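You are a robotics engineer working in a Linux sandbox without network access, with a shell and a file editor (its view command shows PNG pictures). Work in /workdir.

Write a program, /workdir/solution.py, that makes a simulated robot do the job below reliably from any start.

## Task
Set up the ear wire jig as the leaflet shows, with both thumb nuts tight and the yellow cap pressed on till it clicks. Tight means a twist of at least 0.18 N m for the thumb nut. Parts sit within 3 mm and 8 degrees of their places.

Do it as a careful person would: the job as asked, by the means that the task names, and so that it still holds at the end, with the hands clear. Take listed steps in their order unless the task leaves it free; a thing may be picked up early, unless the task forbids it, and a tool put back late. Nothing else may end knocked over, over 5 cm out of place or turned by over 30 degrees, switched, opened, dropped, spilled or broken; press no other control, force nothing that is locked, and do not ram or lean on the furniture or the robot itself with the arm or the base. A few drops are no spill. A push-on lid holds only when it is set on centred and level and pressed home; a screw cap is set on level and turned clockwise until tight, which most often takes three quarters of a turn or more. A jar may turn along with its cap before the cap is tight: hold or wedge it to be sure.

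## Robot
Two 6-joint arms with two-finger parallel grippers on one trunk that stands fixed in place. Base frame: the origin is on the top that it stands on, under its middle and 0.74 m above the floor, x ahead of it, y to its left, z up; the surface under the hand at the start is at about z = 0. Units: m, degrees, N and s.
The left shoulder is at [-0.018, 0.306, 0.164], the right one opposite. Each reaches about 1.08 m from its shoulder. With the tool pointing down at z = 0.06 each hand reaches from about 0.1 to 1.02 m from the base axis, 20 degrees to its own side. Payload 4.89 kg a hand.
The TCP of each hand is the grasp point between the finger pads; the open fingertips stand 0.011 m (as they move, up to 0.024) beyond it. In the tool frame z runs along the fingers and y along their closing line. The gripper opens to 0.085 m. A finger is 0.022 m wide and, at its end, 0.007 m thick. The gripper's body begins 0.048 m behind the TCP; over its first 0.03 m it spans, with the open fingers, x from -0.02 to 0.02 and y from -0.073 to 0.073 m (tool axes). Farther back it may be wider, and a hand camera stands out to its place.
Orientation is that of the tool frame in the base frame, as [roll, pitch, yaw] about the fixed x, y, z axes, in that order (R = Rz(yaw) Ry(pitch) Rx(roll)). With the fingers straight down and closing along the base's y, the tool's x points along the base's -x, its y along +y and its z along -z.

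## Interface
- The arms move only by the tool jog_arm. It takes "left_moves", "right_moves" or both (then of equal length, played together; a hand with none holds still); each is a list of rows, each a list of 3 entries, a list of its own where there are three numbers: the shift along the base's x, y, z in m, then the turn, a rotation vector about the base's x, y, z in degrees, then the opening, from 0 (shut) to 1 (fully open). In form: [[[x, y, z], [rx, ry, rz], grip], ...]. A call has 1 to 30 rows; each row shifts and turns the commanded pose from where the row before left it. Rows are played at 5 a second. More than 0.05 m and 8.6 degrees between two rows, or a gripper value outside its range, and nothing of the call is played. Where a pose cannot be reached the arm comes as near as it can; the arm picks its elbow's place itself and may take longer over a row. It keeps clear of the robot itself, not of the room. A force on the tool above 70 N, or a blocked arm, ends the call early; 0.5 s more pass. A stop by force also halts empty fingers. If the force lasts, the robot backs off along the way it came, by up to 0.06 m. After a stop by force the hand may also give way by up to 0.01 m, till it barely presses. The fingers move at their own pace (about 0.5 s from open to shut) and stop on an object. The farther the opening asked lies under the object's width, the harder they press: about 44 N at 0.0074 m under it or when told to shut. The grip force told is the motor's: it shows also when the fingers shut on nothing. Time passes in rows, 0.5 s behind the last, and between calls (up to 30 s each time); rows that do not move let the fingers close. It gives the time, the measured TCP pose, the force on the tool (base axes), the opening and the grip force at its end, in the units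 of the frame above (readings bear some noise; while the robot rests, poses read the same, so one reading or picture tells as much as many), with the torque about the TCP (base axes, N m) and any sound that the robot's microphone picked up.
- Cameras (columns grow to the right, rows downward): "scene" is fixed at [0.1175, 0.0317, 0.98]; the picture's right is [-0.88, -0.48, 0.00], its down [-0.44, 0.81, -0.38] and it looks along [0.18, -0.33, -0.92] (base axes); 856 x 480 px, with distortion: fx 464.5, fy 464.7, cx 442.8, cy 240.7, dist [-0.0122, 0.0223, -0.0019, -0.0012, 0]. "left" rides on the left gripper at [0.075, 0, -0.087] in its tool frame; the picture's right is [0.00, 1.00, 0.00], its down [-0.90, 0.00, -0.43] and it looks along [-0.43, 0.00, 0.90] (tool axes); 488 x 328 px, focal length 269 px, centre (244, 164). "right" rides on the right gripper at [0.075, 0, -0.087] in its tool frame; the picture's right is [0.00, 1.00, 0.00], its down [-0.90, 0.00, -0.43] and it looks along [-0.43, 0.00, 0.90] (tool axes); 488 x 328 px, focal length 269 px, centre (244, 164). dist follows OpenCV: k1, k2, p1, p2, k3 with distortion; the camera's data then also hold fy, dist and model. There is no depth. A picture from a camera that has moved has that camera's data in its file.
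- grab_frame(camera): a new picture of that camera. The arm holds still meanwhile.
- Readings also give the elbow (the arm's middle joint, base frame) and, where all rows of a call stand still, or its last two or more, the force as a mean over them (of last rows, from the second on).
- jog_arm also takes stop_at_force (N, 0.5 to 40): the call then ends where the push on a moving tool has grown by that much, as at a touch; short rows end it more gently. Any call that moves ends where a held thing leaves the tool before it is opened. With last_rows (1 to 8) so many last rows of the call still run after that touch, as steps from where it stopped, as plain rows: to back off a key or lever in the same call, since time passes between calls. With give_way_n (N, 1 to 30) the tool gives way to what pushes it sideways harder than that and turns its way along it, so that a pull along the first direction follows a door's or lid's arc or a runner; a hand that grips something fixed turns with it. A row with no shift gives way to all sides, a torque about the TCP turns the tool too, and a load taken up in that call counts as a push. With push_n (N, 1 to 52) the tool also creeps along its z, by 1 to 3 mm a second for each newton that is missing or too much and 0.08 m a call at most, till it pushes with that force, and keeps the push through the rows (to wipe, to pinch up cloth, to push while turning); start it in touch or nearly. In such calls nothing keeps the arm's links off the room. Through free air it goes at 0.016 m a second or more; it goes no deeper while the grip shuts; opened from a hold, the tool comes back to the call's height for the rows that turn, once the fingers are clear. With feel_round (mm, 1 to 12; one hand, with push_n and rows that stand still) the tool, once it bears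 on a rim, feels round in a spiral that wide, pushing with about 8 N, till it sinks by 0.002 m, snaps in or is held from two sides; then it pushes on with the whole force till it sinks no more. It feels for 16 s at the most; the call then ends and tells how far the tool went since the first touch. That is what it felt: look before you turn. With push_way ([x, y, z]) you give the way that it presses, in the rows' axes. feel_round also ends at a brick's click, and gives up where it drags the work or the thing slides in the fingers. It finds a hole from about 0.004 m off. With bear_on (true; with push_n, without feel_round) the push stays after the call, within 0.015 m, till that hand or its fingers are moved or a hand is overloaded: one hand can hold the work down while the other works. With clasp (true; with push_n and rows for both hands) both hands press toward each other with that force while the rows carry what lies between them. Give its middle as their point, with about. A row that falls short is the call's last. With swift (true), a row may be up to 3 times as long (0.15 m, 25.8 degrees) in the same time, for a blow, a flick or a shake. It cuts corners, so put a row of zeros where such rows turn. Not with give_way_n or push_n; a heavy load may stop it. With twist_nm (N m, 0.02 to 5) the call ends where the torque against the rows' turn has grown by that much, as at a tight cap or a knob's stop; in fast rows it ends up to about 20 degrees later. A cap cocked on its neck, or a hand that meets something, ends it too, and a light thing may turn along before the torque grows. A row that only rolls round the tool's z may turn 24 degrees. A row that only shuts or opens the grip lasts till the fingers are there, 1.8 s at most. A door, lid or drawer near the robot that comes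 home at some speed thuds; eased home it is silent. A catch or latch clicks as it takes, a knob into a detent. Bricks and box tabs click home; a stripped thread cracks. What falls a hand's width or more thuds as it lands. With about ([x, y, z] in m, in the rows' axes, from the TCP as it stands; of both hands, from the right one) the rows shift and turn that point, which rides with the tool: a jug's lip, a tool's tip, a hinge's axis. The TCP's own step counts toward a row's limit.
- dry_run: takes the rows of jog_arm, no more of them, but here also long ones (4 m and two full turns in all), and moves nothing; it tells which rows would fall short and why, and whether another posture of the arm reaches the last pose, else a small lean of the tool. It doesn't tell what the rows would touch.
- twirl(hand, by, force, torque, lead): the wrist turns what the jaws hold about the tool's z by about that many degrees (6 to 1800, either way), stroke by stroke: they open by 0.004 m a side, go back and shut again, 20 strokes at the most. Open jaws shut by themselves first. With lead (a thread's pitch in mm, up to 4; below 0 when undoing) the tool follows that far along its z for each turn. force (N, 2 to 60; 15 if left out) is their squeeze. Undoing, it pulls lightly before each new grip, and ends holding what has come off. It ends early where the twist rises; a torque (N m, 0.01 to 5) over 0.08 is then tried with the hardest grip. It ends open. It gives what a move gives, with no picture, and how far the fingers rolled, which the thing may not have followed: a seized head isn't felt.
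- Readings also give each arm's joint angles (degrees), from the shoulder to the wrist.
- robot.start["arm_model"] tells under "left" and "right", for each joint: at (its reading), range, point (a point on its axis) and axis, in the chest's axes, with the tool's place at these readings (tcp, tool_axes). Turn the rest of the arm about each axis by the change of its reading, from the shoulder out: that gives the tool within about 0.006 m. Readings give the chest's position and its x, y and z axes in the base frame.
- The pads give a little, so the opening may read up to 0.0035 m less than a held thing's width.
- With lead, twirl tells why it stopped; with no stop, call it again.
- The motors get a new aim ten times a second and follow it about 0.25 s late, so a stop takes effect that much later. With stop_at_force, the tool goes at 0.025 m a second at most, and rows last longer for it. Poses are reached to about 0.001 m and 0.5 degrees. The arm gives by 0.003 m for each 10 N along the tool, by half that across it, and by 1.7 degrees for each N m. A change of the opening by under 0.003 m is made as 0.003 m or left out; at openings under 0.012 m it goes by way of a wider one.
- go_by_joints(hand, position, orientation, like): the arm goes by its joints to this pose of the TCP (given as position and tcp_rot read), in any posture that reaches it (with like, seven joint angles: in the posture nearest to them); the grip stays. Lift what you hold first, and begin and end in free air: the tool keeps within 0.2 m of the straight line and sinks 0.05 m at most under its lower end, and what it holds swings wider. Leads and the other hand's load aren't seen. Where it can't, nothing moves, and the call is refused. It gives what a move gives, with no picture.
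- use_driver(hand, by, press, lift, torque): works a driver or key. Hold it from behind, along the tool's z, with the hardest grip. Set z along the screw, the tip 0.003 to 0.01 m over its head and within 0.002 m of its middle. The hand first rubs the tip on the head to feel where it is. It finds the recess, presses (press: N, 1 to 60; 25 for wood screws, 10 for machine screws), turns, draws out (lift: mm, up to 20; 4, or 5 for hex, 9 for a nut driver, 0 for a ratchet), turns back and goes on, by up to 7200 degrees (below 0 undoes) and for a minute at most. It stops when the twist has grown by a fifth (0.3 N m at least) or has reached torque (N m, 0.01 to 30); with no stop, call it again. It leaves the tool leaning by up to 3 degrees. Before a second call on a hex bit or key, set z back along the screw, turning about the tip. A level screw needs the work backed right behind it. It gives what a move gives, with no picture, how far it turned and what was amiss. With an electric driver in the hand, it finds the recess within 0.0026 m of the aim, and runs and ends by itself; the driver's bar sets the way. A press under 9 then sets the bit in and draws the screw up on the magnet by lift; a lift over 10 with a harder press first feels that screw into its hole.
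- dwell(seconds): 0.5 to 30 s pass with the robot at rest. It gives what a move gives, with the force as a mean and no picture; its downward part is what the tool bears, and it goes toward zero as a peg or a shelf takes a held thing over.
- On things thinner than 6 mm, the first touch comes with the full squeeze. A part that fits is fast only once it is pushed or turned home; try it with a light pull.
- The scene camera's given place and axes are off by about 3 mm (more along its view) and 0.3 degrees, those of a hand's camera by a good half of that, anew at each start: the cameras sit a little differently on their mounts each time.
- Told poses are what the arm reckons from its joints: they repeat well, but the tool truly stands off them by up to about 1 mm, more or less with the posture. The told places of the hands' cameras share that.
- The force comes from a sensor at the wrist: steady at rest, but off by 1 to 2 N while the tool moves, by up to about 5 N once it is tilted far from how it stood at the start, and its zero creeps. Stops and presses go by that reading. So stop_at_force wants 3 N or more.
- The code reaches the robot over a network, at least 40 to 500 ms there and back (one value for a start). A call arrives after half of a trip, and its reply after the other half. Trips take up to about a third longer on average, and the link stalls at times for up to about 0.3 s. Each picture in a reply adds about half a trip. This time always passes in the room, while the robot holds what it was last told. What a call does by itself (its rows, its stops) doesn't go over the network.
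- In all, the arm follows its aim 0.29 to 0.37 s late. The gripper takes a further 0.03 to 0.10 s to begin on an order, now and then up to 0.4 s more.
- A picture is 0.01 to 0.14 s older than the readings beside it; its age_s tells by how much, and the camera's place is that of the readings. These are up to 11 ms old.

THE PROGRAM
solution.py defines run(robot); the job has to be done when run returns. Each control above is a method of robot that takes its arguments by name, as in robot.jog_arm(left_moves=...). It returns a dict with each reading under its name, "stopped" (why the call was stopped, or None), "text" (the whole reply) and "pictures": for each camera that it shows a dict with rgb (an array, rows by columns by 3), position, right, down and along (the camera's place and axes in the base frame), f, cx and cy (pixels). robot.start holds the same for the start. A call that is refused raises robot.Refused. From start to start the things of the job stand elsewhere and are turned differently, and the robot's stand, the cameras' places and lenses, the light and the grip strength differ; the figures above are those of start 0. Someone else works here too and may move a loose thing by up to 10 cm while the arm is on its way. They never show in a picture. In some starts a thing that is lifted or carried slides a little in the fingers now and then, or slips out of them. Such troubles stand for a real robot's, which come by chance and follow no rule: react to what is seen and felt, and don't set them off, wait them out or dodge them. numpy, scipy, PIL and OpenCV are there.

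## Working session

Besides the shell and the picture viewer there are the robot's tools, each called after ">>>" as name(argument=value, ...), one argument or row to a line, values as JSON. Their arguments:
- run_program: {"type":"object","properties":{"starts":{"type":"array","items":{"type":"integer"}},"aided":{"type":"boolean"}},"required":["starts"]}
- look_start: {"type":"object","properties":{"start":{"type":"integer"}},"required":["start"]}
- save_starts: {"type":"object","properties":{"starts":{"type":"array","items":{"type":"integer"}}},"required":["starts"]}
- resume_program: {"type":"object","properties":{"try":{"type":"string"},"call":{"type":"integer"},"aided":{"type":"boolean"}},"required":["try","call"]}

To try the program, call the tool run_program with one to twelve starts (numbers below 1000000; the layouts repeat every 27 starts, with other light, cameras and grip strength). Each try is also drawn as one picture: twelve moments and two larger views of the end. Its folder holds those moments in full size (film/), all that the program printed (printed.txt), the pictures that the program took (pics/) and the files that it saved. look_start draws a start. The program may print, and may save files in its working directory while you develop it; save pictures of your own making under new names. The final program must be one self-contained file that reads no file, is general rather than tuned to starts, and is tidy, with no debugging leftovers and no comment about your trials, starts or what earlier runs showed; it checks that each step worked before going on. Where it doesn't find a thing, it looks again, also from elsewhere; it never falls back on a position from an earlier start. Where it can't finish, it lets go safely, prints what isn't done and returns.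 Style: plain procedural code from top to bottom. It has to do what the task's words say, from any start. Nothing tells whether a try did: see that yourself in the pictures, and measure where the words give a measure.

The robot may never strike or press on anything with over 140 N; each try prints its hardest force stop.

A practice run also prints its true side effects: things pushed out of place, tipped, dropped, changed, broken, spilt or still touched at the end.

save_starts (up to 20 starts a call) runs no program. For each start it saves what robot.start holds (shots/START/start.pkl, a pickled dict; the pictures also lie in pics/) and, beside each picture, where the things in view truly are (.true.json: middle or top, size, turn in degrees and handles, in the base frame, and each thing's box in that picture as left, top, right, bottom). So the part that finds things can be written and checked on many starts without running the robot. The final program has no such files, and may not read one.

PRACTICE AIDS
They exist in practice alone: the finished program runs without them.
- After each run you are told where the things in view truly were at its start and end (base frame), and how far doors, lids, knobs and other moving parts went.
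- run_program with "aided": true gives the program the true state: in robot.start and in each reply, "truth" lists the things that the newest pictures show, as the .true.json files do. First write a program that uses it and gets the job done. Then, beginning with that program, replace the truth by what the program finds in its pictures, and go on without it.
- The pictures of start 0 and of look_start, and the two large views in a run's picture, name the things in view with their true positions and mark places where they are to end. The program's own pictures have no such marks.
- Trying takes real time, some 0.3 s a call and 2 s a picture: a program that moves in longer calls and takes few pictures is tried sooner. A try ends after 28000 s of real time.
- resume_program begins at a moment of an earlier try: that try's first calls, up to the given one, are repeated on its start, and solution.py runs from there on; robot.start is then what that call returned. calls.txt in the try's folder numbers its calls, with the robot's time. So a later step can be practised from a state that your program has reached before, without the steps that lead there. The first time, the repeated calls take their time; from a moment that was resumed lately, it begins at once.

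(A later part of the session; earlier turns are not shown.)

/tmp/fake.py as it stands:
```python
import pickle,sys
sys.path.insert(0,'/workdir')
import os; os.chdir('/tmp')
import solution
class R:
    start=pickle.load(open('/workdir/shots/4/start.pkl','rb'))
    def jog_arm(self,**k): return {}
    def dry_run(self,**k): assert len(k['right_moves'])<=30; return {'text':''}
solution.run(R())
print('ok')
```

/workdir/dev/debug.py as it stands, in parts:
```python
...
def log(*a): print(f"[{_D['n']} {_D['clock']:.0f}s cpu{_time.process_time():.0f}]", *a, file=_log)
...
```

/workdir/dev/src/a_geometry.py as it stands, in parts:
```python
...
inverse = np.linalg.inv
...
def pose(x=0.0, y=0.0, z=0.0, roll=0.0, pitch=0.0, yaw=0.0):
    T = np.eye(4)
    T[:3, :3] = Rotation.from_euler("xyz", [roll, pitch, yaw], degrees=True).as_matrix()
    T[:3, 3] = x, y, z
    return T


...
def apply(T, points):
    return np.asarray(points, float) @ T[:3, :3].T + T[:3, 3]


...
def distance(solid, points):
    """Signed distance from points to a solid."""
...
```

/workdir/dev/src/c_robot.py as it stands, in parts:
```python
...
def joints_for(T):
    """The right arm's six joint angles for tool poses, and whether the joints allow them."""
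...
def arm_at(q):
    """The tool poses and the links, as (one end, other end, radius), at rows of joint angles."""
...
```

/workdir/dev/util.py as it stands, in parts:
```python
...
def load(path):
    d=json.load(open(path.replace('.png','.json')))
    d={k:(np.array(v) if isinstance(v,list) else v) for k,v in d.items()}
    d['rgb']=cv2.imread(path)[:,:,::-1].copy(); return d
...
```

```bash
cd /workdir && cat dev/src/g_*.py dev/src/h_*.py
```

```text
# ---------------------------------------------------------------- finding the parts

RESTING = np.array([0.003, 0.003, 0.0002, 0.001, 0.001, 0.2])
LEANING = np.array([0.003, 0.003, 0.003, 0.2, 0.2, 0.2])


def thing_at(kind, T, score=1.0):
    return dict(kind=kind, pose=T, solids=placed(T, KINDS[kind]["solids"]), score=score)


def middle_of(thing):
    return thing["solids"][0][0][:3, 3]


def score_of(thing):
    """How sure a thing is, with a leaning toward upright poses."""
    return thing["score"] + 0.04 * thing["pose"][2, 2]


def grown(solids, by):
    return [(T, half + by, is_round) for T, half, is_round in solids]


def paint(s, view):
    """Add masks to a view: where loose parts can show, the bare bench, and each of the parts' colours."""
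    height, width = view["open"].shape
    rays = rays_through(view, np.mgrid[1.5:width:4, 1.5:height:4].T)
    screens = view["screens"] + s["leaflet"] + s["room"][1:] + sum((t["solids"] for t in s["seated"]), [])
    bench, fixtures, screens = (first_hit(solids, view["eye"][:3, 3], rays)
                                for solids in (s["room"][:1], s["fixtures"], screens))
    for name, mask in (("free", np.minimum(bench, fixtures) < screens), ("bare", bench < np.minimum(fixtures, screens))):
        mask = cv2.resize(np.uint8(mask), (width, height), interpolation=cv2.INTER_NEAREST)
        view[name] = cv2.erode(mask & view["open"], np.ones((7, 7)))
    image = cv2.GaussianBlur(view["image"], (0, 0), 0.6) + 2
    if view["bare"].sum() > 10000:
        s["bench colour"] = np.median(image[view["bare"] > 0], axis=0)
    red, green, blue = np.moveaxis(image / s["bench colour"], 2, 0)
    light = (red + green + blue) / 3
    metre = view["f"] / view["eye"][2, 3]

    def against(operation, size):
        return light / cv2.morphologyEx(light, operation, np.ones((int(size * metre) | 1,) * 2))

    pit = against(cv2.MORPH_CLOSE, 0.009) < 0.62
    grey = (green > 0.72 * red) & (blue > 0.72 * green) & (blue < 1.6 * red)
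    view["colours"] = {name: np.uint8(mask) & view["free"] for name, mask in dict(
        blue=(blue > 1.7 * red) & (blue > 0.25),
        red=green < 0.55 * red,
        gold=(blue < np.interp(light, [1.1, 1.6], [0.63, 0.88]) * green) & (green > 0.62 * red) & ~pit,
        black=grey & (against(cv2.MORPH_CLOSE, 0.028) < 0.55),
        white=grey & (blue > 0.97 * red) & (light > 0.5) & (against(cv2.MORPH_OPEN, 0.028) > 1.24)).items()}


def likeness(s, thing, views):
    """How well the views show a thing's colour just where it would be: 0 to 1, None if it is out of sight."""
    kind, body = KINDS[thing["kind"]], thing["solids"][:1]
    top = middle_of(thing)[2] + (np.abs(body[0][0][2, :3]) * body[0][1]).max()
    scores, weights = [], []
    for view in views:
        eye = view["eye"][:3, 3]
        if not sample(view["free"], pixels(view, middle_of(thing))[None, None]):
            continue
        across = np.linalg.svd([middle_of(thing) - eye])[2][1:] * (length(body[0][1]) + 0.004)
        spots = middle_of(thing) + np.mgrid[-1:1:40j, -1:1:40j].T @ across
        at, rays = pixels(view, spots), spots - eye
        depth, around = first_hit(body, eye, rays), first_hit(grown(body, 0.004), eye, rays) < np.inf
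        inside = depth < np.inf
        hits = eye + np.where(inside, depth, 0)[..., None] * rays
        counted = around & (sample(view["free"], at) > 0) & ~(inside & (first_hit(s["fixtures"][:2], eye, rays) < depth))
        share = (counted & inside).sum() / inside.sum()
        if kind["colour"] == "white":
            counted &= ~inside | (hits[..., 2] > top - 0.003)
        for x, y, radius, z in kind["bores"]:
            inside &= length(hits - apply(thing["pose"], np.array([x, y, z]) * MM)) > radius * MM
        if share > 0.5:
            coloured = sample(view["colours"][kind["colour"]], at) > 0
            scores.append((counted & inside & coloured).sum() / max(1, (counted & (inside | coloured)).sum()))
            weights.append(share ** 2 / length(middle_of(thing) - eye))
    return np.average(scores, weights=weights) if scores else None


def part_edges(kind):
    drawing = KINDS[kind]
    return lambda eye: outline(drawing["solids"], drawing["bores"], eye, 0.0015 if drawing["round"] else 0.003)


def refined(s, thing, views, spread=RESTING, reaches=(5, 3.5, 2.5, 1.5)):
    """A thing fitted to the edges in the nearest views, and scored by its edges and its colour."""
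    views = [view for view in views if in_sight(view, middle_of(thing)[None], s["room"] + s["leaflet"])[0]]
    views = sorted(views, key=lambda view: length(view["eye"][:3, 3] - middle_of(thing)))[:4]
    T, _, support = fit(views, part_edges(thing["kind"]), thing["pose"], spread, reaches, s["fixtures"][:2])
    thing = thing_at(thing["kind"], T)
    return dict(thing, score=np.sqrt(support * (likeness(s, thing, views) or 0)))


def polished(s, thing, views):
    """The best of several fits that begin a little beside a thing's pose."""
    for _ in range(3):
        about = pose(*middle_of(thing))
        turn = np.degrees(0.003 / length(rim_points(thing["solids"]) - middle_of(thing)).max())
        starts = [about @ pose(**{way: sign * size}) @ inverse(about) @ thing["pose"]
                  for way, size in (("x", 0.003), ("y", 0.003), ("yaw", turn)) for sign in (-1, 1)]
        best = max((refined(s, thing_at(thing["kind"], T), views) for T in starts), key=score_of)
        if best["score"] < thing["score"] + 0.03:
            break
        thing = best
    return thing


def rests(kind, yaws):
    """The poses in which a part can rest on a level top at z = 0."""
    if KINDS[kind]["round"]:
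        turns = [pose(), pose(pitch=180)] + [pose(pitch=90, yaw=yaw) for yaw in yaws]
    else:
        turns = [pose(yaw=yaw) for yaw in yaws]
    return [shifted(T, -part_balls(kind, T)[:, 2].min() * UP) for T in turns]


def level_under(s, point):
    solids = s["fixtures"][:2] + sum((thing["solids"] for thing in s["seated"]), [])
    return max(0.0, 0.1 - first_hit(solids, np.r_[point[:2], 0.1], -UP[None])[0])


def centroid(view, kind, T):
    """The middle of the patch that a part's coloured body makes in a view."""
    rim = rim_points(placed(T, KINDS[kind]["solids"][:1]))
    moments = cv2.moments(cv2.convexHull(np.float32(pixels(view, rim))))
    return np.array([moments["m10"], moments["m01"]]) / moments["m00"]


def identify(s, view, spots, colour, views):
    """The part and pose that best explain the spots of one colour in a view, going by all the views."""
    flat = on_level(view, spots, 0.01)[:, :2]
    x, y = np.linalg.eigh(np.cov(flat.T))[1][:, 1]
    heading, extent = np.degrees(np.arctan2(y, x)), np.ptp(flat @ [x, y])
    guesses = []
    for kind, drawing in KINDS.items():
        if drawing["colour"] != colour or not 0.3 < extent / (2 * length(drawing["solids"][0][1])) < 2.5:
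            continue
        for T in rests(kind, heading + (np.arange(0, 360, 30) if drawing["round"] else np.r_[-5:6:5, 175:186:5])):
            body = (T @ drawing["solids"][0][0])[:3, 3]
            upright = T[2, 2] > 0.9
            for level, sunk in ((0, 0), (PLATE_TOP, 0), (PLATE_TOP, 0.014), (0.032, 0)):
                middle, top = (on_level(view, spots.mean(0), level - sunk + body[2] * n) for n in (1, 2))
                if abs(level_under(s, middle) - level) < 0.004 and (not sunk or upright and drawing["pinned"]):
                    guess = shifted(T, middle - body)
                    shifts = [middle - on_level(view, centroid(view, kind, guess), middle[2])]
                    # Of a white part, often the top alone stands out.
                    shifts += [(top - middle) * [1, 1, 0]] if colour == "white" else []
                    guesses += [thing_at(kind, shifted(guess, shift)) for shift in shifts]
    for some, least in (([view], 0.4), (views, 0.3)):
        scores = np.array([likeness(s, guess, some) or 0 for guess in guesses])
        guesses = [guesses[i] for i in np.argsort(-scores) if scores[i] > max(least, scores.max() - 0.2)]
    found = sorted((refined(s, guess, views) for guess in guesses[:12]), key=score_of)
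    if found and 0.35 < found[-1]["score"] < 0.8:
        found = [polished(s, thing, views) for thing in found[-1 if len(views) > 4 else -4:]]
    return max(found, key=score_of, default=None)


def patches(s, views):
    """The patches of colour in the views, as (view, pixels, colour), the best seen first."""
    found = []
    for view in views:
        inner = cv2.erode(view["free"], np.ones((5, 5)), borderValue=0)
        for colour, mask in view["colours"].items():
            count, labels, stats, centres = cv2.connectedComponentsWithStats(
                cv2.morphologyEx(mask, cv2.MORPH_OPEN, np.ones((3, 3))))
            for label in range(1, count):
                place = on_level(view, centres[label], 0.01)
                depth = (place - view["eye"][:3, 3]) @ view["eye"][:3, 2]
                if stats[label, 4] * (depth / view["f"]) ** 2 > 9e-5 and length(place - s["jig"][:3, 3]) < 0.56:
                    spots = np.argwhere(labels == label)
                    rank = length(place - view["eye"][:3, 3]) + (not inner[tuple(spots.T)].all())
                    found.append((rank + 2 * (colour in ("black", "white")), view, spots[:, ::-1], colour))
    return [patch[1:] for patch in sorted(found, key=lambda patch: patch[0])]


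def covers(things, view, spots):
    solids = grown(sum((thing["solids"] for thing in things), []), 0.003)
    rays = rays_through(view, spots[::len(spots) // 50 + 1])
    return (first_hit(solids, view["eye"][:3, 3], rays) < np.inf).mean() > 0.6


def enter(s, thing):
    """List a thing as loose, unless its place is better explained by one that is listed."""
    rivals = [other for other in s["loose"] if min(distance(solid, middle_of(thing)) for solid in other["solids"]) < 0.004]
    if all(thing["score"] > other["score"] for other in rivals):
        s["loose"] = without(s["loose"], rivals) + [thing]


def take_stock(s, views):
    """Bring the list of loose things up to date with new views.  What is no part is kept as a stranger."""
    for view in views:
        paint(s, view)
    scores = [likeness(s, thing, views) for thing in s["loose"]]
    s["loose"] = [thing for thing, score in zip(s["loose"], scores) if score is None or score > 0.3]
    s["strangers"] = [thing for thing in s["strangers"]
                      if not any(in_sight(view, middle_of(thing)[None], margin=40)[0] for view in views)]
    unknown = []
    for view, spots, colour in patches(s, views):
        if not covers(s["loose"], view, spots):
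            thing = identify(s, view, spots, colour, views)
            if thing and thing["score"] > 0.5:
                enter(s, thing)
            elif colour != "white" and view["bare"][tuple(spots.T[::-1])].mean() > 0.9:
                unknown.append((view, spots))
    for view, spots in unknown:
        (x, y), size, yaw = cv2.minAreaRect(np.float32(on_level(view, spots, 0.008)[:, :2] / MM))
        if min(size) > 12 and not covers(s["loose"] + s["strangers"], view, spots):
            s["strangers"].append(dict(solids=[(pose(x * MM, y * MM, 0.007, yaw=yaw), np.r_[size, 14] * MM / 2, False)]))


def survey(s, views=()):
    """Look the whole bench over, each time from other places."""
    views, turn = list(views), next(s["turns"])
    lean, side, away, near = [(0, None, 0.3, -0.16), (28, 90, 0.3, -0.2), (15, 270, 0.36, -0.12)][turn % 3]
    ys = np.linspace(0.3, -0.3, 4) if turn == 0 else np.linspace(0.42, -0.3, 5)
    for x, y in [(0.1, y) for y in ys] + [(near, y) for y in ys[::-1]]:
        with contextlib.suppress(Trouble):
            views.append(look_at(s, apply(s["jig"], [x, y, 0.01]), away, lean, side))
    take_stock(s, views)


def look_round(s, thing, lean=28):
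    """Two close views of a thing, from different sides."""
    rim = rim_points(thing["solids"])
    point, away = (rim.min(0) + rim.max(0)) / 2, 0.18 + 0.4 * np.ptp(rim, axis=0).max()
    views = []
    for _ in range(2):
        views.append(look_at(s, point, away, lean, unlike=views))
        paint(s, views[-1])
    return views


def examine(s, thing):
    """Look closely at where a thing was seen, and list anew what lies there."""
    views = look_round(s, thing)
    s["loose"] = without(s["loose"], [thing])
    take_stock(s, views)
    again = refined(s, thing, views)
    if again["score"] > 0.5:
        enter(s, again)
    return views


def find(s, kind):
    """The surest loose part of a kind, freshly seen from close by."""
    for least in (0.66, 0.66, 0.62, 0.58, 0.55):
        for _ in range(3):
            thing = max((thing for thing in s["loose"] if thing["kind"] == kind), key=score_of, default=None)
            if thing is None or thing["score"] < least - 0.1:
                break
            views = examine(s, thing)
            for seen in s["loose"]:
                if seen["kind"] == kind and seen["score"] > least and length(middle_of(seen) - middle_of(thing)) < 0.03:
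                    return seen
        survey(s)
    raise Trouble(f"no {kind} was found")


# ---------------------------------------------------------------- choosing a grip

RELEASE = 0.006


def raised(T):
    return shifted(T, 0.03 * UP)


def backed_off(T):
    """Where the hand waits before it goes by way of raised(T) to a pose, and where it returns to."""
    return shifted(raised(T), -0.025 * T[..., :3, 2])


def alike(kind):
    """The turns that leave a part as it was."""
    return np.array([pose(yaw=yaw) for yaw in range(0, 360, KINDS[kind]["repeat"])])


@functools.cache
def grips(kind):
    """Ways to hold a part: costs, lower for surer ones, tool poses in the part's frame, widths and openings."""
    found = []
    for x, z, yaw, width, height, dislike in KINDS[kind]["holds"]:
        line = np.linspace([x, 0, z - height / 2], [x, 0, z + height / 2], 40) * MM
        tip = fingertip(width * MM)
        for flip, tilt, past, over in itertools.product((0,) if KINDS[kind]["round"] else (0, 180), range(-170, 181, 10),
                                                        (4.5, 8, 11, 15, 19), (-1.5, 1.8, 3, 5.5)):
            # The fingertip reaches so far past the hold's middle, and stays so far over its lower edge.
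            T = pose(pitch=tilt) @ DOWN
            end = np.array([(past - 11 * abs(T[0, 0])) * (1 if tilt < 0 else -1), 0, over + 11 * abs(T[2, 0])])
            T = pose(*line[0], yaw=yaw + flip) @ shifted(T, end * MM - tip * T[:3, 2])
            across, _, along = apply(inverse(T), line).T
            on_pad = (np.abs(across) < 0.011) & (along < tip)
            if height * on_pad.mean() > 5.5:
                cost = 24 / (height * on_pad.mean()) + 80 * abs(across[on_pad].mean()) + dislike
                found += [(cost + extra, T, width * MM, (width + slack) * MM) for slack, extra in ((10, 0), (5, 1.2))]
    return [np.array(column) for column in zip(*found)]


def leaning(T):
    """A cost for tool poses that do not point straight down."""
    lean = angle_between(T[..., :3, 2], -UP)
    return np.where(lean < 72, lean / 25, np.inf)


def cramped(s, T, opening, solids):
    """For rows of tool poses, a cost for leaning and for want of room on the way down to them."""
    cost = np.where(np.isfinite(leaning(T)), 0.0, np.inf)
    for passing in (T, backed_off(T), shifted(T, 0.012 * UP), raised(T)):
        rows = np.isfinite(cost)
        hand, arm = clearance(s, passing[rows], opening, solids)
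        tight = np.maximum(0, 1.3 - hand / 0.004) ** 2 + np.maximum(0, 1.2 - arm / 0.007) ** 2
        cost[rows] = np.where((hand > 0.0012) & (arm > -0.003), np.maximum(cost[rows], tight), np.inf)
    return cost + leaning(T)


def ways_to_take(s, thing, goals, solids):
    """The best ways to take a thing so that it can be set down in one of the goals, each with its cost."""
    costs, in_part, widths, openings = grips(thing["kind"])
    takes = thing["pose"] @ alike(thing["kind"]) @ in_part[:, None]
    puts = goals @ in_part[:, None]
    at_least = costs + leaning(takes).min(1) + leaning(puts).min(1)
    ways = []
    for i in np.argsort(at_least):
        if np.isinf(at_least[i]) or len(ways) > 10 and at_least[i] > ways[0]["cost"]:
            break
        take = cramped(s, takes[i], openings[i], solids)
        if np.isfinite(take).any():
            put = cramped(s, puts[i], widths[i] + RELEASE, solids)
            swing = length((joints_for(takes[i])[0][:, None] - joints_for(puts[i])[0]) * JOINT_WEIGHTS)
            ways += [dict(cost=cost, tool=T, width=widths[i], opening=openings[i], goals=goals)
                     for cost, T in zip(costs[i] + take + (put + swing / 2).min(1), takes[i]) if np.isfinite(cost)]
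            ways.sort(key=lambda way: way["cost"])
    return ways[:30]


def least_cost(ways):
    return ways[0]["cost"] if ways else np.inf


def resting_places(s, kind, solids):
    """Poses for a part on a roomy and handy spot of the bench: a list of upright ones, and one of lying ones."""
    spots = apply(s["jig"], np.mgrid[-0.22:0.15:0.01, -0.3:0.31:0.01, 0:1].reshape(3, -1).T)
    room = np.min([distance(solid, spots) for solid in without(solids, s["room"][:1])], axis=0)
    spot = spots[np.argmax(np.minimum(room, 0.1) - 0.3 * np.maximum(0, 0.45 - length(spots - SHOULDER)))]
    turns = np.array([pose(yaw=yaw) for yaw in range(0, 360, 30)])
    middle = part_balls(kind, np.eye(4))[:, :3].mean(0)
    upright, *lying = [shifted(turns @ shifted(T, -apply(T, middle) * [1, 1, 0]), spot)
                       for T in rests(kind, [0]) if T[2, 2] > -0.5]
    return lying if KINDS[kind]["pinned"] else [upright] + lying


def plan(s, thing, seats):
    """Ways to take a thing to its seat, or else to a resting place from which that is easier."""
    kind, solids = thing["kind"], obstacles(s, [thing])
    ways = ways_to_take(s, thing, seats, solids)
    if least_cost(ways) > 7:
        for places in resting_places(s, kind, solids):
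            onward = np.array([least_cost(ways_to_take(s, thing_at(kind, T), seats, solids)) for T in places])
            for spare in (0.4, 1.5):
                handy = places[(onward < onward.min() + spare) & (onward < least_cost(ways) - 1.5)]
                if len(handy) and (detours := ways_to_take(s, thing, handy, solids)):
                    return detours + ways
    return ways


def stand_over(s, poses, opening, solids):
    """Go to above the handiest of some tool poses that the arm can get to; tell which, or None."""
    cost = cramped(s, poses, opening, solids)
    cost += length((joints_for(poses)[0] - joints_for(s["aim"])[0]) * JOINT_WEIGHTS) / 2
    for i in np.argsort(cost)[:12]:
        if np.isfinite(cost[i]) and travel(s, backed_off(poses[i]), [poses[i]]):
            return poses[i]
    return None
```

```bash
cd /workdir && cat dev/src/i_*.py dev/src/z_*.py dev/debug.py dev/probe.py dev/build.py dev/ed.py
```

```text
# ---------------------------------------------------------------- taking and setting down


def feel_down(s, T, beyond, force):
    """Go straight to a pose and on below it till the tool meets something; tell how far above the pose that was."""
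    stopped = play(s, straight(s["aim"], T, 0.004) + straight(T, shifted(T, -beyond * UP), 0.002),
                   stop_at_force=force)["stopped"]
    if stopped and "changed by as much" not in stopped:
        raise Trouble(stopped)
    return s["tool"][2, 3] - T[2, 3]


def withdraw(s):
    here = s["aim"]
    move(s, straight(here, raised(here), 0.008) + straight(raised(here), backed_off(here)))


def let_go(s):
    set_opening(s, max(s["width"], s["held"]["width"]) + RELEASE)
    s["held"] = None


def take(s, thing, ways):
    """Take a thing in the first of the ways that the arm can get to, and tell which that was."""
    for way in ways:
        s["opening"] = way["opening"]
        if travel(s, backed_off(way["tool"]), [way["tool"]]):
            break
    else:
        raise Trouble(f"the {thing['kind']} cannot be got at")
    view = snap(s)
    paint(s, view)
    seen = refined(s, thing, [view], RESTING * [0.3, 0.3, 0, 0, 0, 0.1])
    if likeness(s, thing, [view]) is None:
        seen = thing
    if seen["score"] < 0.45 or length(middle_of(seen) - middle_of(thing)) > 0.004:
        raise Trouble(f"the {thing['kind']} is no longer where it was")
    in_hand = inverse(way["tool"]) @ thing["pose"]
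    tool = seen["pose"] @ inverse(in_hand)
    move(s, straight(s["aim"], raised(tool)))
    if feel_down(s, tool, 0, 5) > 0.003:
        raise Trouble(f"the fingers met something on the way to the {thing['kind']}")
    set_opening(s, max(0, way["width"] - 0.01))
    if not -0.004 < s["width"] - way["width"] < 0.002:
        set_opening(s, max(way["opening"], s["width"] + RELEASE))
        raise Trouble(f"the fingers did not close on the {thing['kind']}")
    miss = (tool[:3, 3] - s["tool"][:3, 3]) @ tool[:3, :3]
    s["held"] = dict(kind=thing["kind"], pose=shifted(in_hand, miss * [1, 0, 1]), width=way["width"])
    s["loose"] = without(s["loose"], [thing])
    withdraw(s)
    return way


def check_hold(s, view):
    """Measure in a view how the held part sits in the fingers."""
    held = s["held"]
    view = dict(view, eye=inverse(view["tool"]) @ view["eye"], screens=[])
    T, _, support = fit([view], part_edges(held["kind"]), held["pose"], [0.001, 0.0003, 0.0002, 0, 0.01, 0], (4, 3, 2, 1.5))
    s["held"] = dict(held, pose=T)
    return inverse(held["pose"]) @ T, (T - held["pose"])[:3, 3] / MM, support


def plate_offset(s, view):
    """How far off its known place the plate appears in a view: the arm's own error in that posture."""
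    screens = s["fixtures"][2:] + sum((thing["solids"] for thing in s["seated"]), [])
    if s["held"]:
        screens += placed(view["tool"] @ s["held"]["pose"], KINDS[s["held"]["kind"]]["solids"])
    T, _, support = fit([view], plate_edges, s["jig"], [0.001, 0.001, 0.0002, 0, 0, 0], (4, 3, 2, 1.5), grown(screens, 0.001))
    return (T - s["jig"])[:3, 3] * (support > 0.3)


def put_down(s, places):
    """Set the held part down on the bench."""
    held = s["held"]
    tool = stand_over(s, places @ inverse(held["pose"]), held["width"] + RELEASE, without(obstacles(s), s["room"][:1]))
    if tool is None:
        raise Trouble(f"there is no way to put the {held['kind']} down")
    move(s, straight(s["aim"], raised(tool)))
    feel_down(s, tool, 0.02, 4)
    s["loose"].append(thing_at(held["kind"], tool @ held["pose"]))
    let_go(s)
    withdraw(s)


def insert(s, seats):
    """Bring the held part into its seat, as far as it goes without being fastened."""
    kind, width = s["held"]["kind"], s["held"]["width"]
    entry, proud = KINDS[kind]["entry"] * MM, KINDS[kind]["proud"] * MM
    tool = stand_over(s, seats @ inverse(s["held"]["pose"]), width + RELEASE, obstacles(s))
    if tool is None:
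        raise Trouble(f"the {kind} cannot be brought to its seat as it is held")
    seat = tool @ s["held"]["pose"]
    for _ in range(3):
        for height in (0.03, entry + 0.004, entry + 0.003):
            view = snap(s)
            check_hold(s, view)
            tool = shifted(seat, plate_offset(s, view)) @ inverse(s["held"]["pose"])
            if feel_down(s, shifted(tool, height * UP), 0, 6) > 0.002:
                break
        if feel_down(s, shifted(tool, proud * UP), 0.006, 7) < 0.002:
            return
        reply = play(s, [s["aim"]] * 2, push_n=10, feel_round=2.5, push_way=[0, 0, -1])
        s["aim"] = s["tool"]
        if s["tool"][2, 3] - tool[2, 3] < (entry + proud) / 2 or "it sank" in reply["text"]:
            return
        move(s, straight(s["aim"], raised(tool), 0.008))
    raise Trouble(f"the {kind} did not go into its seat")


def upright_over(s, point, opening, solids):
    """Bring the fingertips down to a point with the hand upright; tell how far above it they were stopped."""
    s["opening"] = opening
    poses = np.array([pose(*point + fingertip(opening) * UP, yaw=yaw) @ DOWN for yaw in range(0, 360, 15)])
    tool = stand_over(s, poses, opening, solids)
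    if tool is None:
        raise Trouble("the hand cannot stand upright there")
    return feel_down(s, tool, 0, 5)


def tighten(s, seat):
    """Run down the thumb nut that has just been set on its stud, till it is tight."""
    if upright_over(s, apply(seat, [0, 0, 0.011]), 0.034, obstacles(s)) > 0.002:
        raise Trouble("the thumb nut is not on its stud")
    for _ in range(5):
        reply = note(s, s["robot"].twirl(hand="right", by=900, force=30, torque=0.28, lead=1))
        s["aim"], s["opening"] = s["tool"], s["width"]
        if "rose to the torque" in reply["text"]:
            return withdraw(s)
    raise Trouble("the thumb nut did not get tight")


def press(s, thing, force):
    """Press on a thing's top with the shut fingers till it clicks or the force is reached; tell whether it clicked."""
    top = np.r_[thing["pose"][:2, 3], rim_points(thing["solids"])[:, 2].max()]
    upright_over(s, top - 0.002 * UP, 0, obstacles(s, [thing]))
    touch, rest, clicked = s["aim"], s["force"][2], False
    for depth in np.arange(0.002, 0.04, 0.0015):
        reply = play(s, [shifted(touch, -depth * UP)])
        clicked = "click" in reply["text"]
        if clicked or reply["stopped"] or s["force"][2] - rest > force:
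            break
    play(s, straight(s["aim"], touch, 0.004))
    withdraw(s)
    return clicked


def as_seated(s, kind, seat, views):
    """A part as it is found at its seat in some views."""
    views = [dict(view, eye=shifted(view["eye"], -plate_offset(s, view))) for view in views]
    spread = [0.0005, 0.0005, 0.003, 0.03, 0.03, 0.03]
    return max((refined(s, thing_at(kind, shifted(seat, up * UP)), views, spread) for up in np.arange(0, 0.016, 0.003)), key=score_of)


# ---------------------------------------------------------------- the job


def recover(s):
    """After trouble: get the hand empty and clear of everything."""
    note(s, s["robot"].dwell(seconds=1))
    s["aim"] = s["tool"]
    if s["held"] and s["width"] < s["held"]["width"] - 0.005:
        s["held"] = None
    if s["tool"][2, 3] < 0.09:
        withdraw(s)
    if s["held"]:
        put_down(s, np.vstack(resting_places(s, s["held"]["kind"], obstacles(s))))


def do_step(s, kind, seat):
    seats = seat @ alike(kind)
    for _ in range(8):
        try:
            thing = find(s, kind)
            way = take(s, thing, plan(s, thing, seats))
            if way["goals"] is not seats:
                put_down(s, way["goals"])
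                continue
            insert(s, seats)
            let_go(s)
            withdraw(s)
            if kind == "thumb nut":
                tighten(s, seat)
            if kind == "pivot cap":
                press(s, thing_at(kind, seat), 55)
            thing = as_seated(s, kind, seat, look_round(s, thing_at(kind, seat), 40))
            s["seated"].append(thing_at(kind, seat))
            return
        except Trouble:
            recover(s)
    raise Trouble(f"the {kind} could not be fitted")


def run(robot):
    s = dict(robot=robot, room=[], leaflet=[], fixtures=[], loose=[], strangers=[], seated=[], held=None,
             opening=FULLY_OPEN, mount=np.eye(4), turns=itertools.count())
    note(s, robot.start)
    s["aim"] = s["tool"]
    try:
        clear_the_stage(s)
        find_jig(s)
        find_leaflet(s)
        survey(s, calibrate(s))
        for kind, seat in STEPS:
            do_step(s, kind, s["jig"] @ seat)
    except Trouble as why:
        print("Not done:", why)

# ---- development only
import pickle as _pickle, time as _time, traceback as _tb, sys as _sys
_log = open('log.txt', 'w', buffering=1)
_views = []
_D = dict(n=0, clock=0, truth=None)
def xyz(T): return np.r_[T[:3,3]*1000,Rotation.from_matrix(T[:3,:3]).as_euler('xyz',degrees=True)].round(1).tolist()
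def _short(v):
    if isinstance(v,np.ndarray): return xyz(v) if v.shape==(4,4) else (v.round(4).tolist() if v.size<10 else f'arr{v.shape}')
        if 'image' in v: return f"view{v.get('n')}"
        if 'robot' in v: return 's'
        if 'text' in v: return 'reply'
        return {k:_short(x) for k,x in v.items() if k not in('solids','views')}
    if isinstance(v,(list,tuple)): return [_short(x) for x in v] if len(v)<14 else f'list{len(v)}'
    if isinstance(v,(float,np.floating)): return round(float(v),4)
    return v
def log(*a): print(f"[{_D['n']} {_D['clock']:.0f}s cpu{_time.process_time():.0f}]", *a, file=_log)
def _trace(name):
    f = globals().get(name)
    if not f: return
    def g(*a, **k):
        try: r = f(*a, **k)
        except Exception as e:
            log('!!', name, repr(e)); raise
        log(name, str(_short([x for x in a if not (isinstance(x,dict) and 'robot' in x)]))[:260], str(_short(k) or '')[:100], '->', _short(r)); return r
    globals()[name] = g
class _Robot:
    def __init__(self, robot): self._r = robot; self.start = robot.start; self.Refused = robot.Refused
    def __getattr__(self, name):
        def call(**k):
            _D['n'] += 1
            try: r = getattr(self._r, name)(**k)
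            except Exception as e:
                log('REFUSED', name, e); raise
            _D['clock'] = r.get('clock', _D['clock'])
            if name == 'grab_frame': _D['truth'] = r.get('truth')
            elif name == 'dry_run':
                if 'would fall' in r['text']: log('  dry', r['text'][-150:])
            else:
                extra = [l for l in r['text'].split('\n') if not l.startswith(('left_', 'right_', 'chest', 'clock'))]
                o = {a: _short(b) for a, b in k.items() if 'moves' not in a}
                log('  ', name, len(k.get('right_moves', [])), o or '', r['right_position'], r['right_tcp_rot'], 'F', r['right_force'], 'M', r['right_moment'], 'w', r['right_opening'], r['right_grasp_force'], r['stopped'] or '', extra or '')
            return r
        return call
_make_view = make_view
def make_view(s, picture):
    v = _make_view(s, picture); v['n'] = _D['n']
    _views.append(dict(n=_D['n'], picture=picture, truth=_D['truth'], s={k: (list(x) if isinstance(x,list) else x) for k, x in s.items() if k in ('tool','width','opening','mount','jig','room','leaflet','fixtures','aim')},
        things={k:[{a:b for a,b in t.items() if a!='views'} for t in s[k]] for k in ('loose','seated')}, held=s['held'] and {a:b for a,b in s['held'].items() if a!='views'}))
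    return v
for _n in TRACE: _trace(_n)
_run = run
def run(robot):
    try: _run(_Robot(robot))
    except Exception:
        log(_tb.format_exc()); raise
    finally:
        for v in _views: v['picture'] = dict(v['picture'], rgb=cv2.imencode('.png', v['picture']['rgb'])[1])
        _pickle.dump(_views, open('views.pkl', 'wb'))
def run(robot):
    s=dict(robot=robot,room=[],leaflet=[],fixtures=[],loose=[],strangers=[],seated=[],held=None,opening=0.03,mount=np.eye(4))
    note(s,robot.start); s['aim']=s['tool']
    clear_the_stage(s); find_jig(s); find_leaflet(s)
    sill=s['room'][3]; rest=s['room'][:3]+s['room'][4:]; s['room']=rest+grown([sill],0.03)
    rng=np.random.default_rng(1);sh=np.linspace(0,1,30)[:,None]
    def dist(q): return np.array([distance(sill,a[:,None]+sh*(b-a)[:,None]).min(1)-r for a,b,r in arm_at(q)[1]]).T
    Q=rng.uniform(np.radians([-140,-40,90,60,50,-160]),np.radians([60,40,158,200,130,160]),(60000,6));D=dist(Q)[:,1:]
    Q=Q[(D.min(1)>0.046)&(D.min(1)<0.052)];ways=[]
    for q in Q:
        g=(dist(q+np.eye(6)*1e-3)[:,1:].min(1)-dist(q[None])[0,1:].min())/1e-3;g[3:]=0
        W=q-np.outer(np.arange(0,0.056,0.003),g/max(g@g,1e-3));h,a=clearance(dict(s,room=rest),arm_at(W)[0],0.03,obstacles(s)+[CLUTTER])
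        if h.min()>0.015 and a.min()>0.003: ways.append(W)
    log(len(Q),len(ways))
    link=np.array([dist(W[-3:-2])[0,1:].argmin()+1 for W in ways]);pick=sum([list(np.flatnonzero(link==l)[:n]) for l,n in((1,3),(3,7),(4,7),(5,3),(6,2))],[])
    for W in sorted([ways[i] for i in pick],key=lambda W:W[0,0]):
        P=arm_at(W)[0]
        try:
            if not travel(s,P[0],[P[-1]]): continue
            for i in range(3,len(P)):
                r=play(s,[P[i]])
                if 'leant' in r['text'] or r['stopped']: break
            q=joints_for(s['tool'])[0];log('PROBE',q.round(4).tolist(),(dist(q[None])[0]*1000).round().tolist(),[l for l in r['text'].split('\n') if 'leant' in l])
            play(s,straight(s['aim'],P[0],0.01))
        except Trouble as e: log('T',e)
import glob,sys
# build.py final | dev | <extra run file>
mode=sys.argv[1]
src=''.join(open(f).read() for f in sorted(glob.glob('/workdir/dev/src/[a-z]*.py')))
if mode not in('final','dev'): src+='\n'+open(mode).read()
if mode!='final': src+='\nTRACE='+repr(open('/workdir/dev/trace.txt').read().split())+'\n'+open('/workdir/dev/debug.py').read()
compile(src,'solution.py','exec')
open('/workdir/solution.py','w').write(src.rstrip()+'\n')
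print(len(src.splitlines()),'lines')
def sub(p,a,b):
    import glob
    p=glob.glob('/workdir/dev/src/'+p+'*')[0];t=open(p).read();assert t.count(a)==1,(p,a,t.count(a));open(p,'w').write(t.replace(a,b))
```

```bash
cd /workdir && cat dev/lib.py dev/show.py dev/t_plan.py dev/fake.py; ls runs | tail -8; ls runs/014_start54; grep -h -m4 -n "leant\|block" runs/014_start54/log.txt | cut -c1-600; grep -h -m4 -n "leant\|block" runs/014_start56/log.txt | cut -c1-600
```

```text
# loads the solution's sources into the caller's namespace, plus helpers to load saved pictures as views
import glob,pickle,json,os,sys,time
for _f in sorted(glob.glob('/workdir/dev/src/[a-y]*.py')): exec(compile(open(_f).read(),_f,'exec'))
np.set_printoptions(suppress=True,precision=4,linewidth=160)
def picture(path):
    d=json.load(open(path.replace('.png','.json')))
    d={k:(np.array(v) if isinstance(v,list) else v) for k,v in d.items()}
    d['rgb']=cv2.imread(path)[:,:,::-1].copy(); return d
def blank(): return dict(room=[],leaflet=[],fixtures=[],loose=[],strangers=[],seated=[],held=None,opening=0.085,width=0.085,mount=np.eye(4))
def save(name,im): cv2.imwrite(name,np.ascontiguousarray(np.clip(im,0,255).astype(np.uint8)[:,:,::-1]) if im.ndim==3 else im)
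def grid(ims,cols):
    h=max(i.shape[0] for i in ims);w=max(i.shape[1] for i in ims)
    M=np.zeros(((len(ims)+cols-1)//cols*h,cols*w,3),np.uint8)
    for k,i in enumerate(ims): M[k//cols*h:k//cols*h+i.shape[0],k%cols*w:k%cols*w+i.shape[1]]=np.clip(i if i.ndim==3 else i[...,None],0,255)
    return M
def xyz(T): return np.r_[T[:3,3]*1000,Rotation.from_matrix(T[:3,:3]).as_euler('xyz',degrees=True)].round(1)
OFFY=[0,-.05,-.3,0,-.3,0,0,0,-.1,-.3,-.2,-.2,0,-.15,0,-.1,0,-.2,-.3,-.05,0,-.2,-.35,-.05,0,-.2,0]
def off(s): return np.array([-.05 if s%27 in (15,22) else 0,OFFY[s%27],0])
def load_run(folder):
    L=pickle.load(open(folder+'/views.pkl','rb'))
    for v in L: v['picture']['rgb']=cv2.imdecode(v['picture']['rgb'],1)
    return L
def true_things(tr):
    if isinstance(tr,dict): tr=tr.get('things') or sum([x['things'] if isinstance(x,dict) else x for x in tr.values()],[])
    return tr or []
DATA=sorted(glob.glob('/workdir/runs/01[1-3]_start*'),key=lambda f:int(f.split('start')[1])%27)
def dataset(folder):
    """state, views (calibrated), merged truth"""
    L=load_run(folder); s=blank(); s.update(L[-1]['s']); views=[]; T={}
    for v in L:
        w=make_view(dict(s,tool=v['s']['tool'],width=v['s']['width']),v['picture']); w['n']=v['n']; w['truth']=true_things(v['truth']); views.append(w)
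        for t in w['truth']:
            if not any(u['name']==t['name'] and length(np.array(u['centre'])-t['centre'])<0.004 for u in T.values()): T[len(T)]=t
    return s,views,list(T.values())
def crop(v,p,r=0.03,n=160,things=(),image=None):
    rr=r/((p-v['eye'][:3,3])@v['eye'][:3,2])*v['f'];y,x=np.mgrid[-rr:rr:n*1j,-rr:rr:n*1j];c=pixels(v,p)
    im=np.clip(sample(v['image'] if image is None else image,c+np.dstack([x,y]),cv2.INTER_CUBIC),0,255)
    if image is None: im=np.clip(im*150/max(60,np.median(im)),0,255)
    im=np.ascontiguousarray(im.astype(np.uint8))
    for t in things:
        P,_=part_edges(t['kind'])(apply(inverse(t['pose']),v['eye'][:3,3]))
        for q in (pixels(v,apply(t['pose'],P))-c+rr)/(2*rr)*(n-1): cv2.circle(im,(int(round(q[0])),int(round(q[1]))),1,(0,255,255),-1)
    return im
def maskim(v):
    im=np.dstack([v['free']*90.]*3).astype(np.float32)
    for c,col in dict(blue=(0,80,255),red=(255,0,0),gold=(255,200,0),black=(160,0,200),white=(255,255,255)).items(): im[v['colours'][c]>0]=col
    return im
# show.py run from to : condensed log
import sys,re,glob
f=glob.glob('/workdir/runs/'+sys.argv[1].replace('/','_start'))[0];a,b=(int(x) for x in (sys.argv[2:4] or (0,9999)));pat=sys.argv[4] if len(sys.argv)>4 else ''
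for l in open(f+'/log.txt'):
    m=re.match(r'\[(\d+) (\d+)s cpu\d+\] *(.*)',l)
    if not m: print(l.rstrip());continue
    if not a<=int(m[1])<=b or not re.search(pat,l): continue
    t=m[3]
    for x,y in ((r"'head pan[^']*'(, )?",''),(r"'hardest press[^']*'(, )?",''),(r'"right joints allow[^"]*"(, )?',''),(r'stopped in row \d+ .right hand.: (.*?); the comm.*?(?=\[)',r'\1 '),(r"(?<!Trouble.)(, )?[\"']stopped in row.*",''),(r' M \[.*?\]',''),(r' \[\]$',''),(r"\[[\"']stopped in row.*",''),('the force on the tool changed by as much as was asked','TOUCH'),(r"; the commanded pose[^'\"]*",''),(r"'",''),(', ',' '),(r'stop_at_force','saf'),(r'kind: |pose: |np\.\w+',''),(r'(\d)\.0\b',r'\1'),(r'\b0\.',r'.'),('jog_arm','j'),('the right tool went since the first touch','went')): t=re.sub(x,y,t)
    print(m[1],t[:230])
exec(open('/workdir/dev/lib.py').read())
TR=pickle.load(open('/workdir/dev/truth27.pkl','rb'))
def from_truth(t):
    kind=t['name'];P=part_balls(kind,np.eye(4))[:,:3];c=(P.min(0)+P.max(0))/2
    T=pose(pitch=90 if t['tilt']>45 else 0,yaw=t['yaw']+(90 if kind=='wire guide' else 0))
    T=shifted(T,np.array(t['centre'])-apply(T,c))
    if t['centre'][2]<0.02: T=shifted(T,-part_balls(kind,T)[:,2].min()*UP)
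    return thing_at(kind,T)
if __name__=='__main__':
  for k in (map(int,sys.argv[1:]) if sys.argv[1:] else range(27)):
    s,T=TR[k];s['loose']=[from_truth(t) for t in T if t['name'] in KINDS];out=[];t0=time.time()
    for kind,seat in STEPS:
        seat=s['jig']@seat;c=[t for t in s['loose'] if t['kind']==kind]
        if kind in('wire guide','small former'): s['loose']=without(s['loose'],c[:-1]);c=c[-1:]
        th=c[0];seats=seat@alike(kind)
        for n in range(3):
            so=obstacles(s,[th]);W=plan(s,th,seats);s['loose']=without(s['loose'],[th])
            if not W: out.append(f'NONE {kind}');break
            w=W[0];op=w['width']+RELEASE
            G=inverse(th['pose'])@w['tool'];puts=w['goals']@G;cp=cramped(s,puts,op,so);P=puts[cp.argmin()]
            a=np.ravel(clearance(s,w['tool'][None],w['opening'],so))*1000;b=np.ravel(clearance(s,P[None],op,so))*1000
            r=route(s,backed_off(w['tool']),backed_off(P),w['width'],dict(kind=kind,pose=inverse(G)))
            l1,l2=angle_between(w['tool'][:3,2],-UP),angle_between(P[:3,2],-UP)
            if l1>31 or l2>31 or r is None or min(a[0],b[0])<1.7 or min(a[1],b[1])<3 or w['cost']>5 or w['goals'] is not seats: out.append(f"{kind.split()[0 if 'former' in kind else -1][:3]}{'' if w['goals'] is seats else '>rest'} c{w['cost']:.1f} {l1:.0f}/{l2:.0f} h{a[0]:.1f},{b[0]:.1f} a{a[1]:.0f},{b[1]:.0f}"+(' NOROUTE' if r is None else ''))
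            if w['goals'] is seats: break
            th=thing_at(kind,P@inverse(G));s['loose'].append(th)
        s['seated'].append(thing_at(kind,seat))
    print(k,f'{time.time()-t0:.0f}s',' | '.join(out),flush=True)
# kinematic stand-in: follows rows exactly, gives a fixed picture
import pickle,sys,os,numpy as np
from scipy.spatial.transform import Rotation as Rot
os.makedirs('/tmp/fake',exist_ok=True);os.chdir('/tmp/fake')
G={};exec(compile(open('/workdir/solution.py').read(),'/workdir/solution.py','exec'),G)
n=int(sys.argv[1])
class R:
    Refused=KeyError
    start=pickle.load(open(f'/workdir/shots/{n}/start.pkl','rb'))
    r=dict(start)
    def jog_arm(self,right_moves=(),**k):
        r=self.r;assert len(right_moves)<=30
        for d,t,g in right_moves:
            assert np.linalg.norm(d)<=0.05 and np.linalg.norm(t)<=8.6,(d,t)
            r['right_position']=(np.array(r['right_position'])+d).round(5).tolist();r['right_opening']=g*.085
            r['right_tcp_rot']=(Rot.from_rotvec(t,degrees=True)*Rot.from_euler('xyz',r['right_tcp_rot'],degrees=True)).as_euler('xyz',degrees=True).round(2).tolist()
        r['clock']+=0.2*len(right_moves)+0.8
        return r
    def dry_run(self,**k): assert len(k['right_moves'])<=30; return {'text':''}
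    def grab_frame(self,camera): return dict(pictures=self.start['pictures'],truth=[dict(name='stop peg',centre=[0.2,-0.42,0.02])])
OFFY=[0,-.05,-.3,0,-.3,0,0,0,-.1,-.3,-.2,-.2,0,-.15,0,-.1,0,-.2,-.3,-.05,0,-.2,-.35,-.05,0,-.2,0]
J=G['pose'](.331-.05*(n in(15,22)),-.28+OFFY[n])
G['match_plate']=lambda v:(J,1.0)
f=G['fit']
def fit(v,e,T,*a):
    f(v,e,T,*a)
    return (J@G['pose'](.17,pitch=-61.5) if e is G['leaflet_edges'] else T),np.eye(4),1.0
G['fit']=fit
G['run'](R())
013_start48
013_start50
013_start51
013_start52
013_start53
014_start54
014_start56
014_start73
calls.txt
film
film.png
log.txt
pics
printed.txt
solution.py
views.pkl
320:[316 907s cpu63]    jog_arm 8 {'stop_at_force': 7} [0.3043, -0.3136, 0.0474] [-179.9, -0.5, 30.0] F [-1.4, -5.2, -3.3] M [-0.3, 0.11, 0.03] w 0.0331 24.6 stopped in row 8 (right hand): the arm was blocked (forearm on something outside); the commanded pose is now the measured one ["right joints allow a turn about the tool's z of: [30.0, -310.0]", 'the right forearm leant on something, up to 86 N', 'hardest press of base, trunk or arm so far: 85 N', 'stops so far: 1', 'stopped in row 8 (right hand): the arm was blocked (forearm on something outside); the commanded pose is now the measured on
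321:[316 907s cpu63] !! feel_down Trouble('stopped in row 8 (right hand): the arm was blocked (forearm on something outside); the commanded pose is now the measured one')
322:[316 907s cpu63] !! insert Trouble('stopped in row 8 (right hand): the arm was blocked (forearm on something outside); the commanded pose is now the measured one')
323:[317 909s cpu63]    dwell 0 {'seconds': 1} [0.3055, -0.3129, 0.0494] [180.0, -0.9, 30.0] F [2.0, 2.6, 2.6] M [0.0, -0.11, 0.04] w 0.0331 24.7  ['the right forearm leant on something, up to 21 N', 'hardest press of base, trunk or arm so far: 85 N', 'stops so far: 1']
406:[397 930s cpu71]    jog_arm 2  [0.2018, -0.8116, 0.0718] [179.9, 0.1, -59.8] F [-0.7, 0.5, -0.4] M [-0.07, -0.1, 0.02] w 0.0228 0.0  ["right joints allow a turn about the tool's z of: [20.0, -320.0]", 'the right forearm leant on something, up to 18 N', 'head pan, tilt: [-43.1, 58.9]']
407:[398 932s cpu71]    jog_arm 9 {'stop_at_force': 5} [0.2013, -0.8013, 0.0705] [179.6, -0.4, -59.8] F [0.1, 0.1, -0.5] M [-0.01, 0.0, -0.01] w 0.0228 0.1 stopped in row 4 (right hand): the arm was blocked (forearm on something outside); the commanded pose is now the measured one ["right joints allow a turn about the tool's z of: [20.0, -320.0]", 'the right forearm leant on something, up to 68 N', 'head pan, tilt: [-43.1, 58.9]', 'hardest press of base, trunk or arm so far: 61 N', 'stops so far: 1', 'stopped in row 4 (right hand): the arm was blocked (forearm on something outside); the comman
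408:[398 932s cpu71] !! feel_down Trouble('stopped in row 4 (right hand): the arm was blocked (forearm on something outside); the commanded pose is now the measured one')
409:[398 932s cpu71] !! take Trouble('stopped in row 4 (right hand): the arm was blocked (forearm on something outside); the commanded pose is now the measured one')
```

```bash
cd /workdir && cat > /tmp/a.py <<'E'
exec(open('/workdir/dev/lib.py').read())
import re
TR=pickle.load(open('/workdir/dev/truth27.pkl','rb'))
sh=np.linspace(0,1,80)[:,None]
for f in sorted(glob.glob('/workdir/runs/*_start*/log.txt')):
    k=int(f.split('start')[1].split('/')[0])%27;s=TR[k][0];sill=s['room'][3];seen=set();free=[]
    for l in open(f):
        m=re.search(r'(jog_arm|dwell|twirl).*?(\[[-\d., ]+\]) (\[[-\d., ]+\]) F',l)
        if not m: continue
        T=pose(*eval(m[2]),*eval(m[3]));q=joints_for(T)[0];L=arm_at(q)[1]
        D=[distance(sill,a+sh*(b-a)) for a,b,r in L]
        i=D[3].argmin();p=L[3][0]+sh[i]*(L[3][1]-L[3][0])
        row=(k,(T[:3,3]*1000).round().tolist(),'d',[int(d.min()*1000) for d in D],'at',round(sh[i,0],2),(apply(inverse(s['jig']),p)*1000).round().tolist(),np.degrees(q).round().tolist())
        if 'leant' in l:
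            key=tuple((T[:3,3]*300).round())
            if key not in seen: seen.add(key);print('HIT',*row,re.search(r'the right \w+ leant.*?N',l)[0][10:])
        else: free.append((D[3].min(),row))
    free.sort(key=lambda x:x[0])
    if free and free[0][0]<0.08: print('free',*free[0][1])
E
OMP_NUM_THREADS=1 python /tmp/a.py | sed 's/\.0\b//g;s/, / /g'
```

```text
free 4 [158 -859 100] d [367 367 445 73 71 105 79] at 1 [-246 -124 292] [-85 4 135 156 108 -54]
free 5 [247 -592 87] d [106 170 318 70 65 160 197] at 0.9 [-153 -253 334] [-44 -12 146 124 122 -71]
free 8 [238 -667 101] d [183 233 363 74 65 173 171] at 1 [-160 -276 348] [-65 -6 134 112 109 32]
free 12 [247 -518 101] d [105 179 320 78 70 158 182] at 0.96 [-159 -237 352] [-41 -24 146 109 111 25]
free 14 [294 -586 101] d [105 174 319 76 69 160 212] at 0.92 [-150 -249 340] [-42 -16 146 130 114 -8]
HIT 0 [304 -314 47] d [105 198 285 63 67 187 242] at 0.89 [-175 -151 320] [-7 -21 155 134 90 143] forearm leant on something up to 86 N
HIT 0 [306 -313 49] d [105 198 284 63 66 187 242] at 0.89 [-176 -151 321] [-7 -22 155 134 89 143] forearm leant on something up to 21 N
free 0 [229 -359 44] d [105 199 281 65 67 187 219] at 0.9 [-173 -153 325] [-8 -24 154 114 102 -36]
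HIT 2 [202 -812 72] d [367 363 453 66 65 82 80] at 1 [-264 -135 314] [-89 2 132 134 90 151] forearm leant on something up to 18 N
HIT 2 [201 -801 70] d [367 366 461 77 77 82 79] at 1 [-264 -122 312] [-89 1 134 136 90 151] forearm leant on something up to 68 N
HIT 2 [202 -799 63] d [367 364 456 77 76 80 79] at 1 [-264 -121 305] [-89 1 135 137 90 151] forearm leant on something up to 54 N
HIT 2 [201 -812 76] d [367 363 455 67 66 83 79] at 1 [-265 -135 318] [-89 2 132 134 90 151] forearm leant on something up to 18 N
HIT 2 [202 -812 72] d [367 362 453 66 65 81 79] at 1 [-264 -135 314] [-89 2 133 135 90 151] forearm leant on something up to 5 N
HIT 2 [202 -813 67] d [367 361 449 65 65 81 79] at 1 [-264 -134 308] [-89 3 133 136 90 151] forearm leant on something up to 77 N
HIT 2 [202 -812 121] d [367 372 485 95 95 106 79] at 1 [-264 -134 362] [-89 -4 129 126 90 151] forearm leant on something up to 11 N
HIT 2 [201 -812 73] d [367 363 453 66 65 83 80] at 1 [-264 -135 315] [-89 2 132 134 90 151] forearm leant on something up to 28 N
HIT 2 [202 -813 66] d [367 360 449 65 65 80 79] at 1 [-265 -134 307] [-89 3 133 136 90 151] forearm leant on something up to 72 N
HIT 2 [202 -812 120] d [367 372 485 94 94 105 79] at 1 [-265 -133 361] [-89 -4 129 126 90 151] forearm leant on something up to 8 N
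HIT 2 [202 -812 70] d [367 362 452 65 65 82 79] at 1 [-264 -135 312] [-89 2 133 135 90 151] forearm leant on something up to 76 N
HIT 2 [202 -812 124] d [367 372 487 97 97 109 79] at 1 [-264 -134 366] [-89 -4 129 125 90 151] forearm leant on something up to 5 N
free 2 [201 -812 72] d [367 362 453 66 66 81 79] at 1 [-265 -135 314] [-89 2 133 134 90 151]
```

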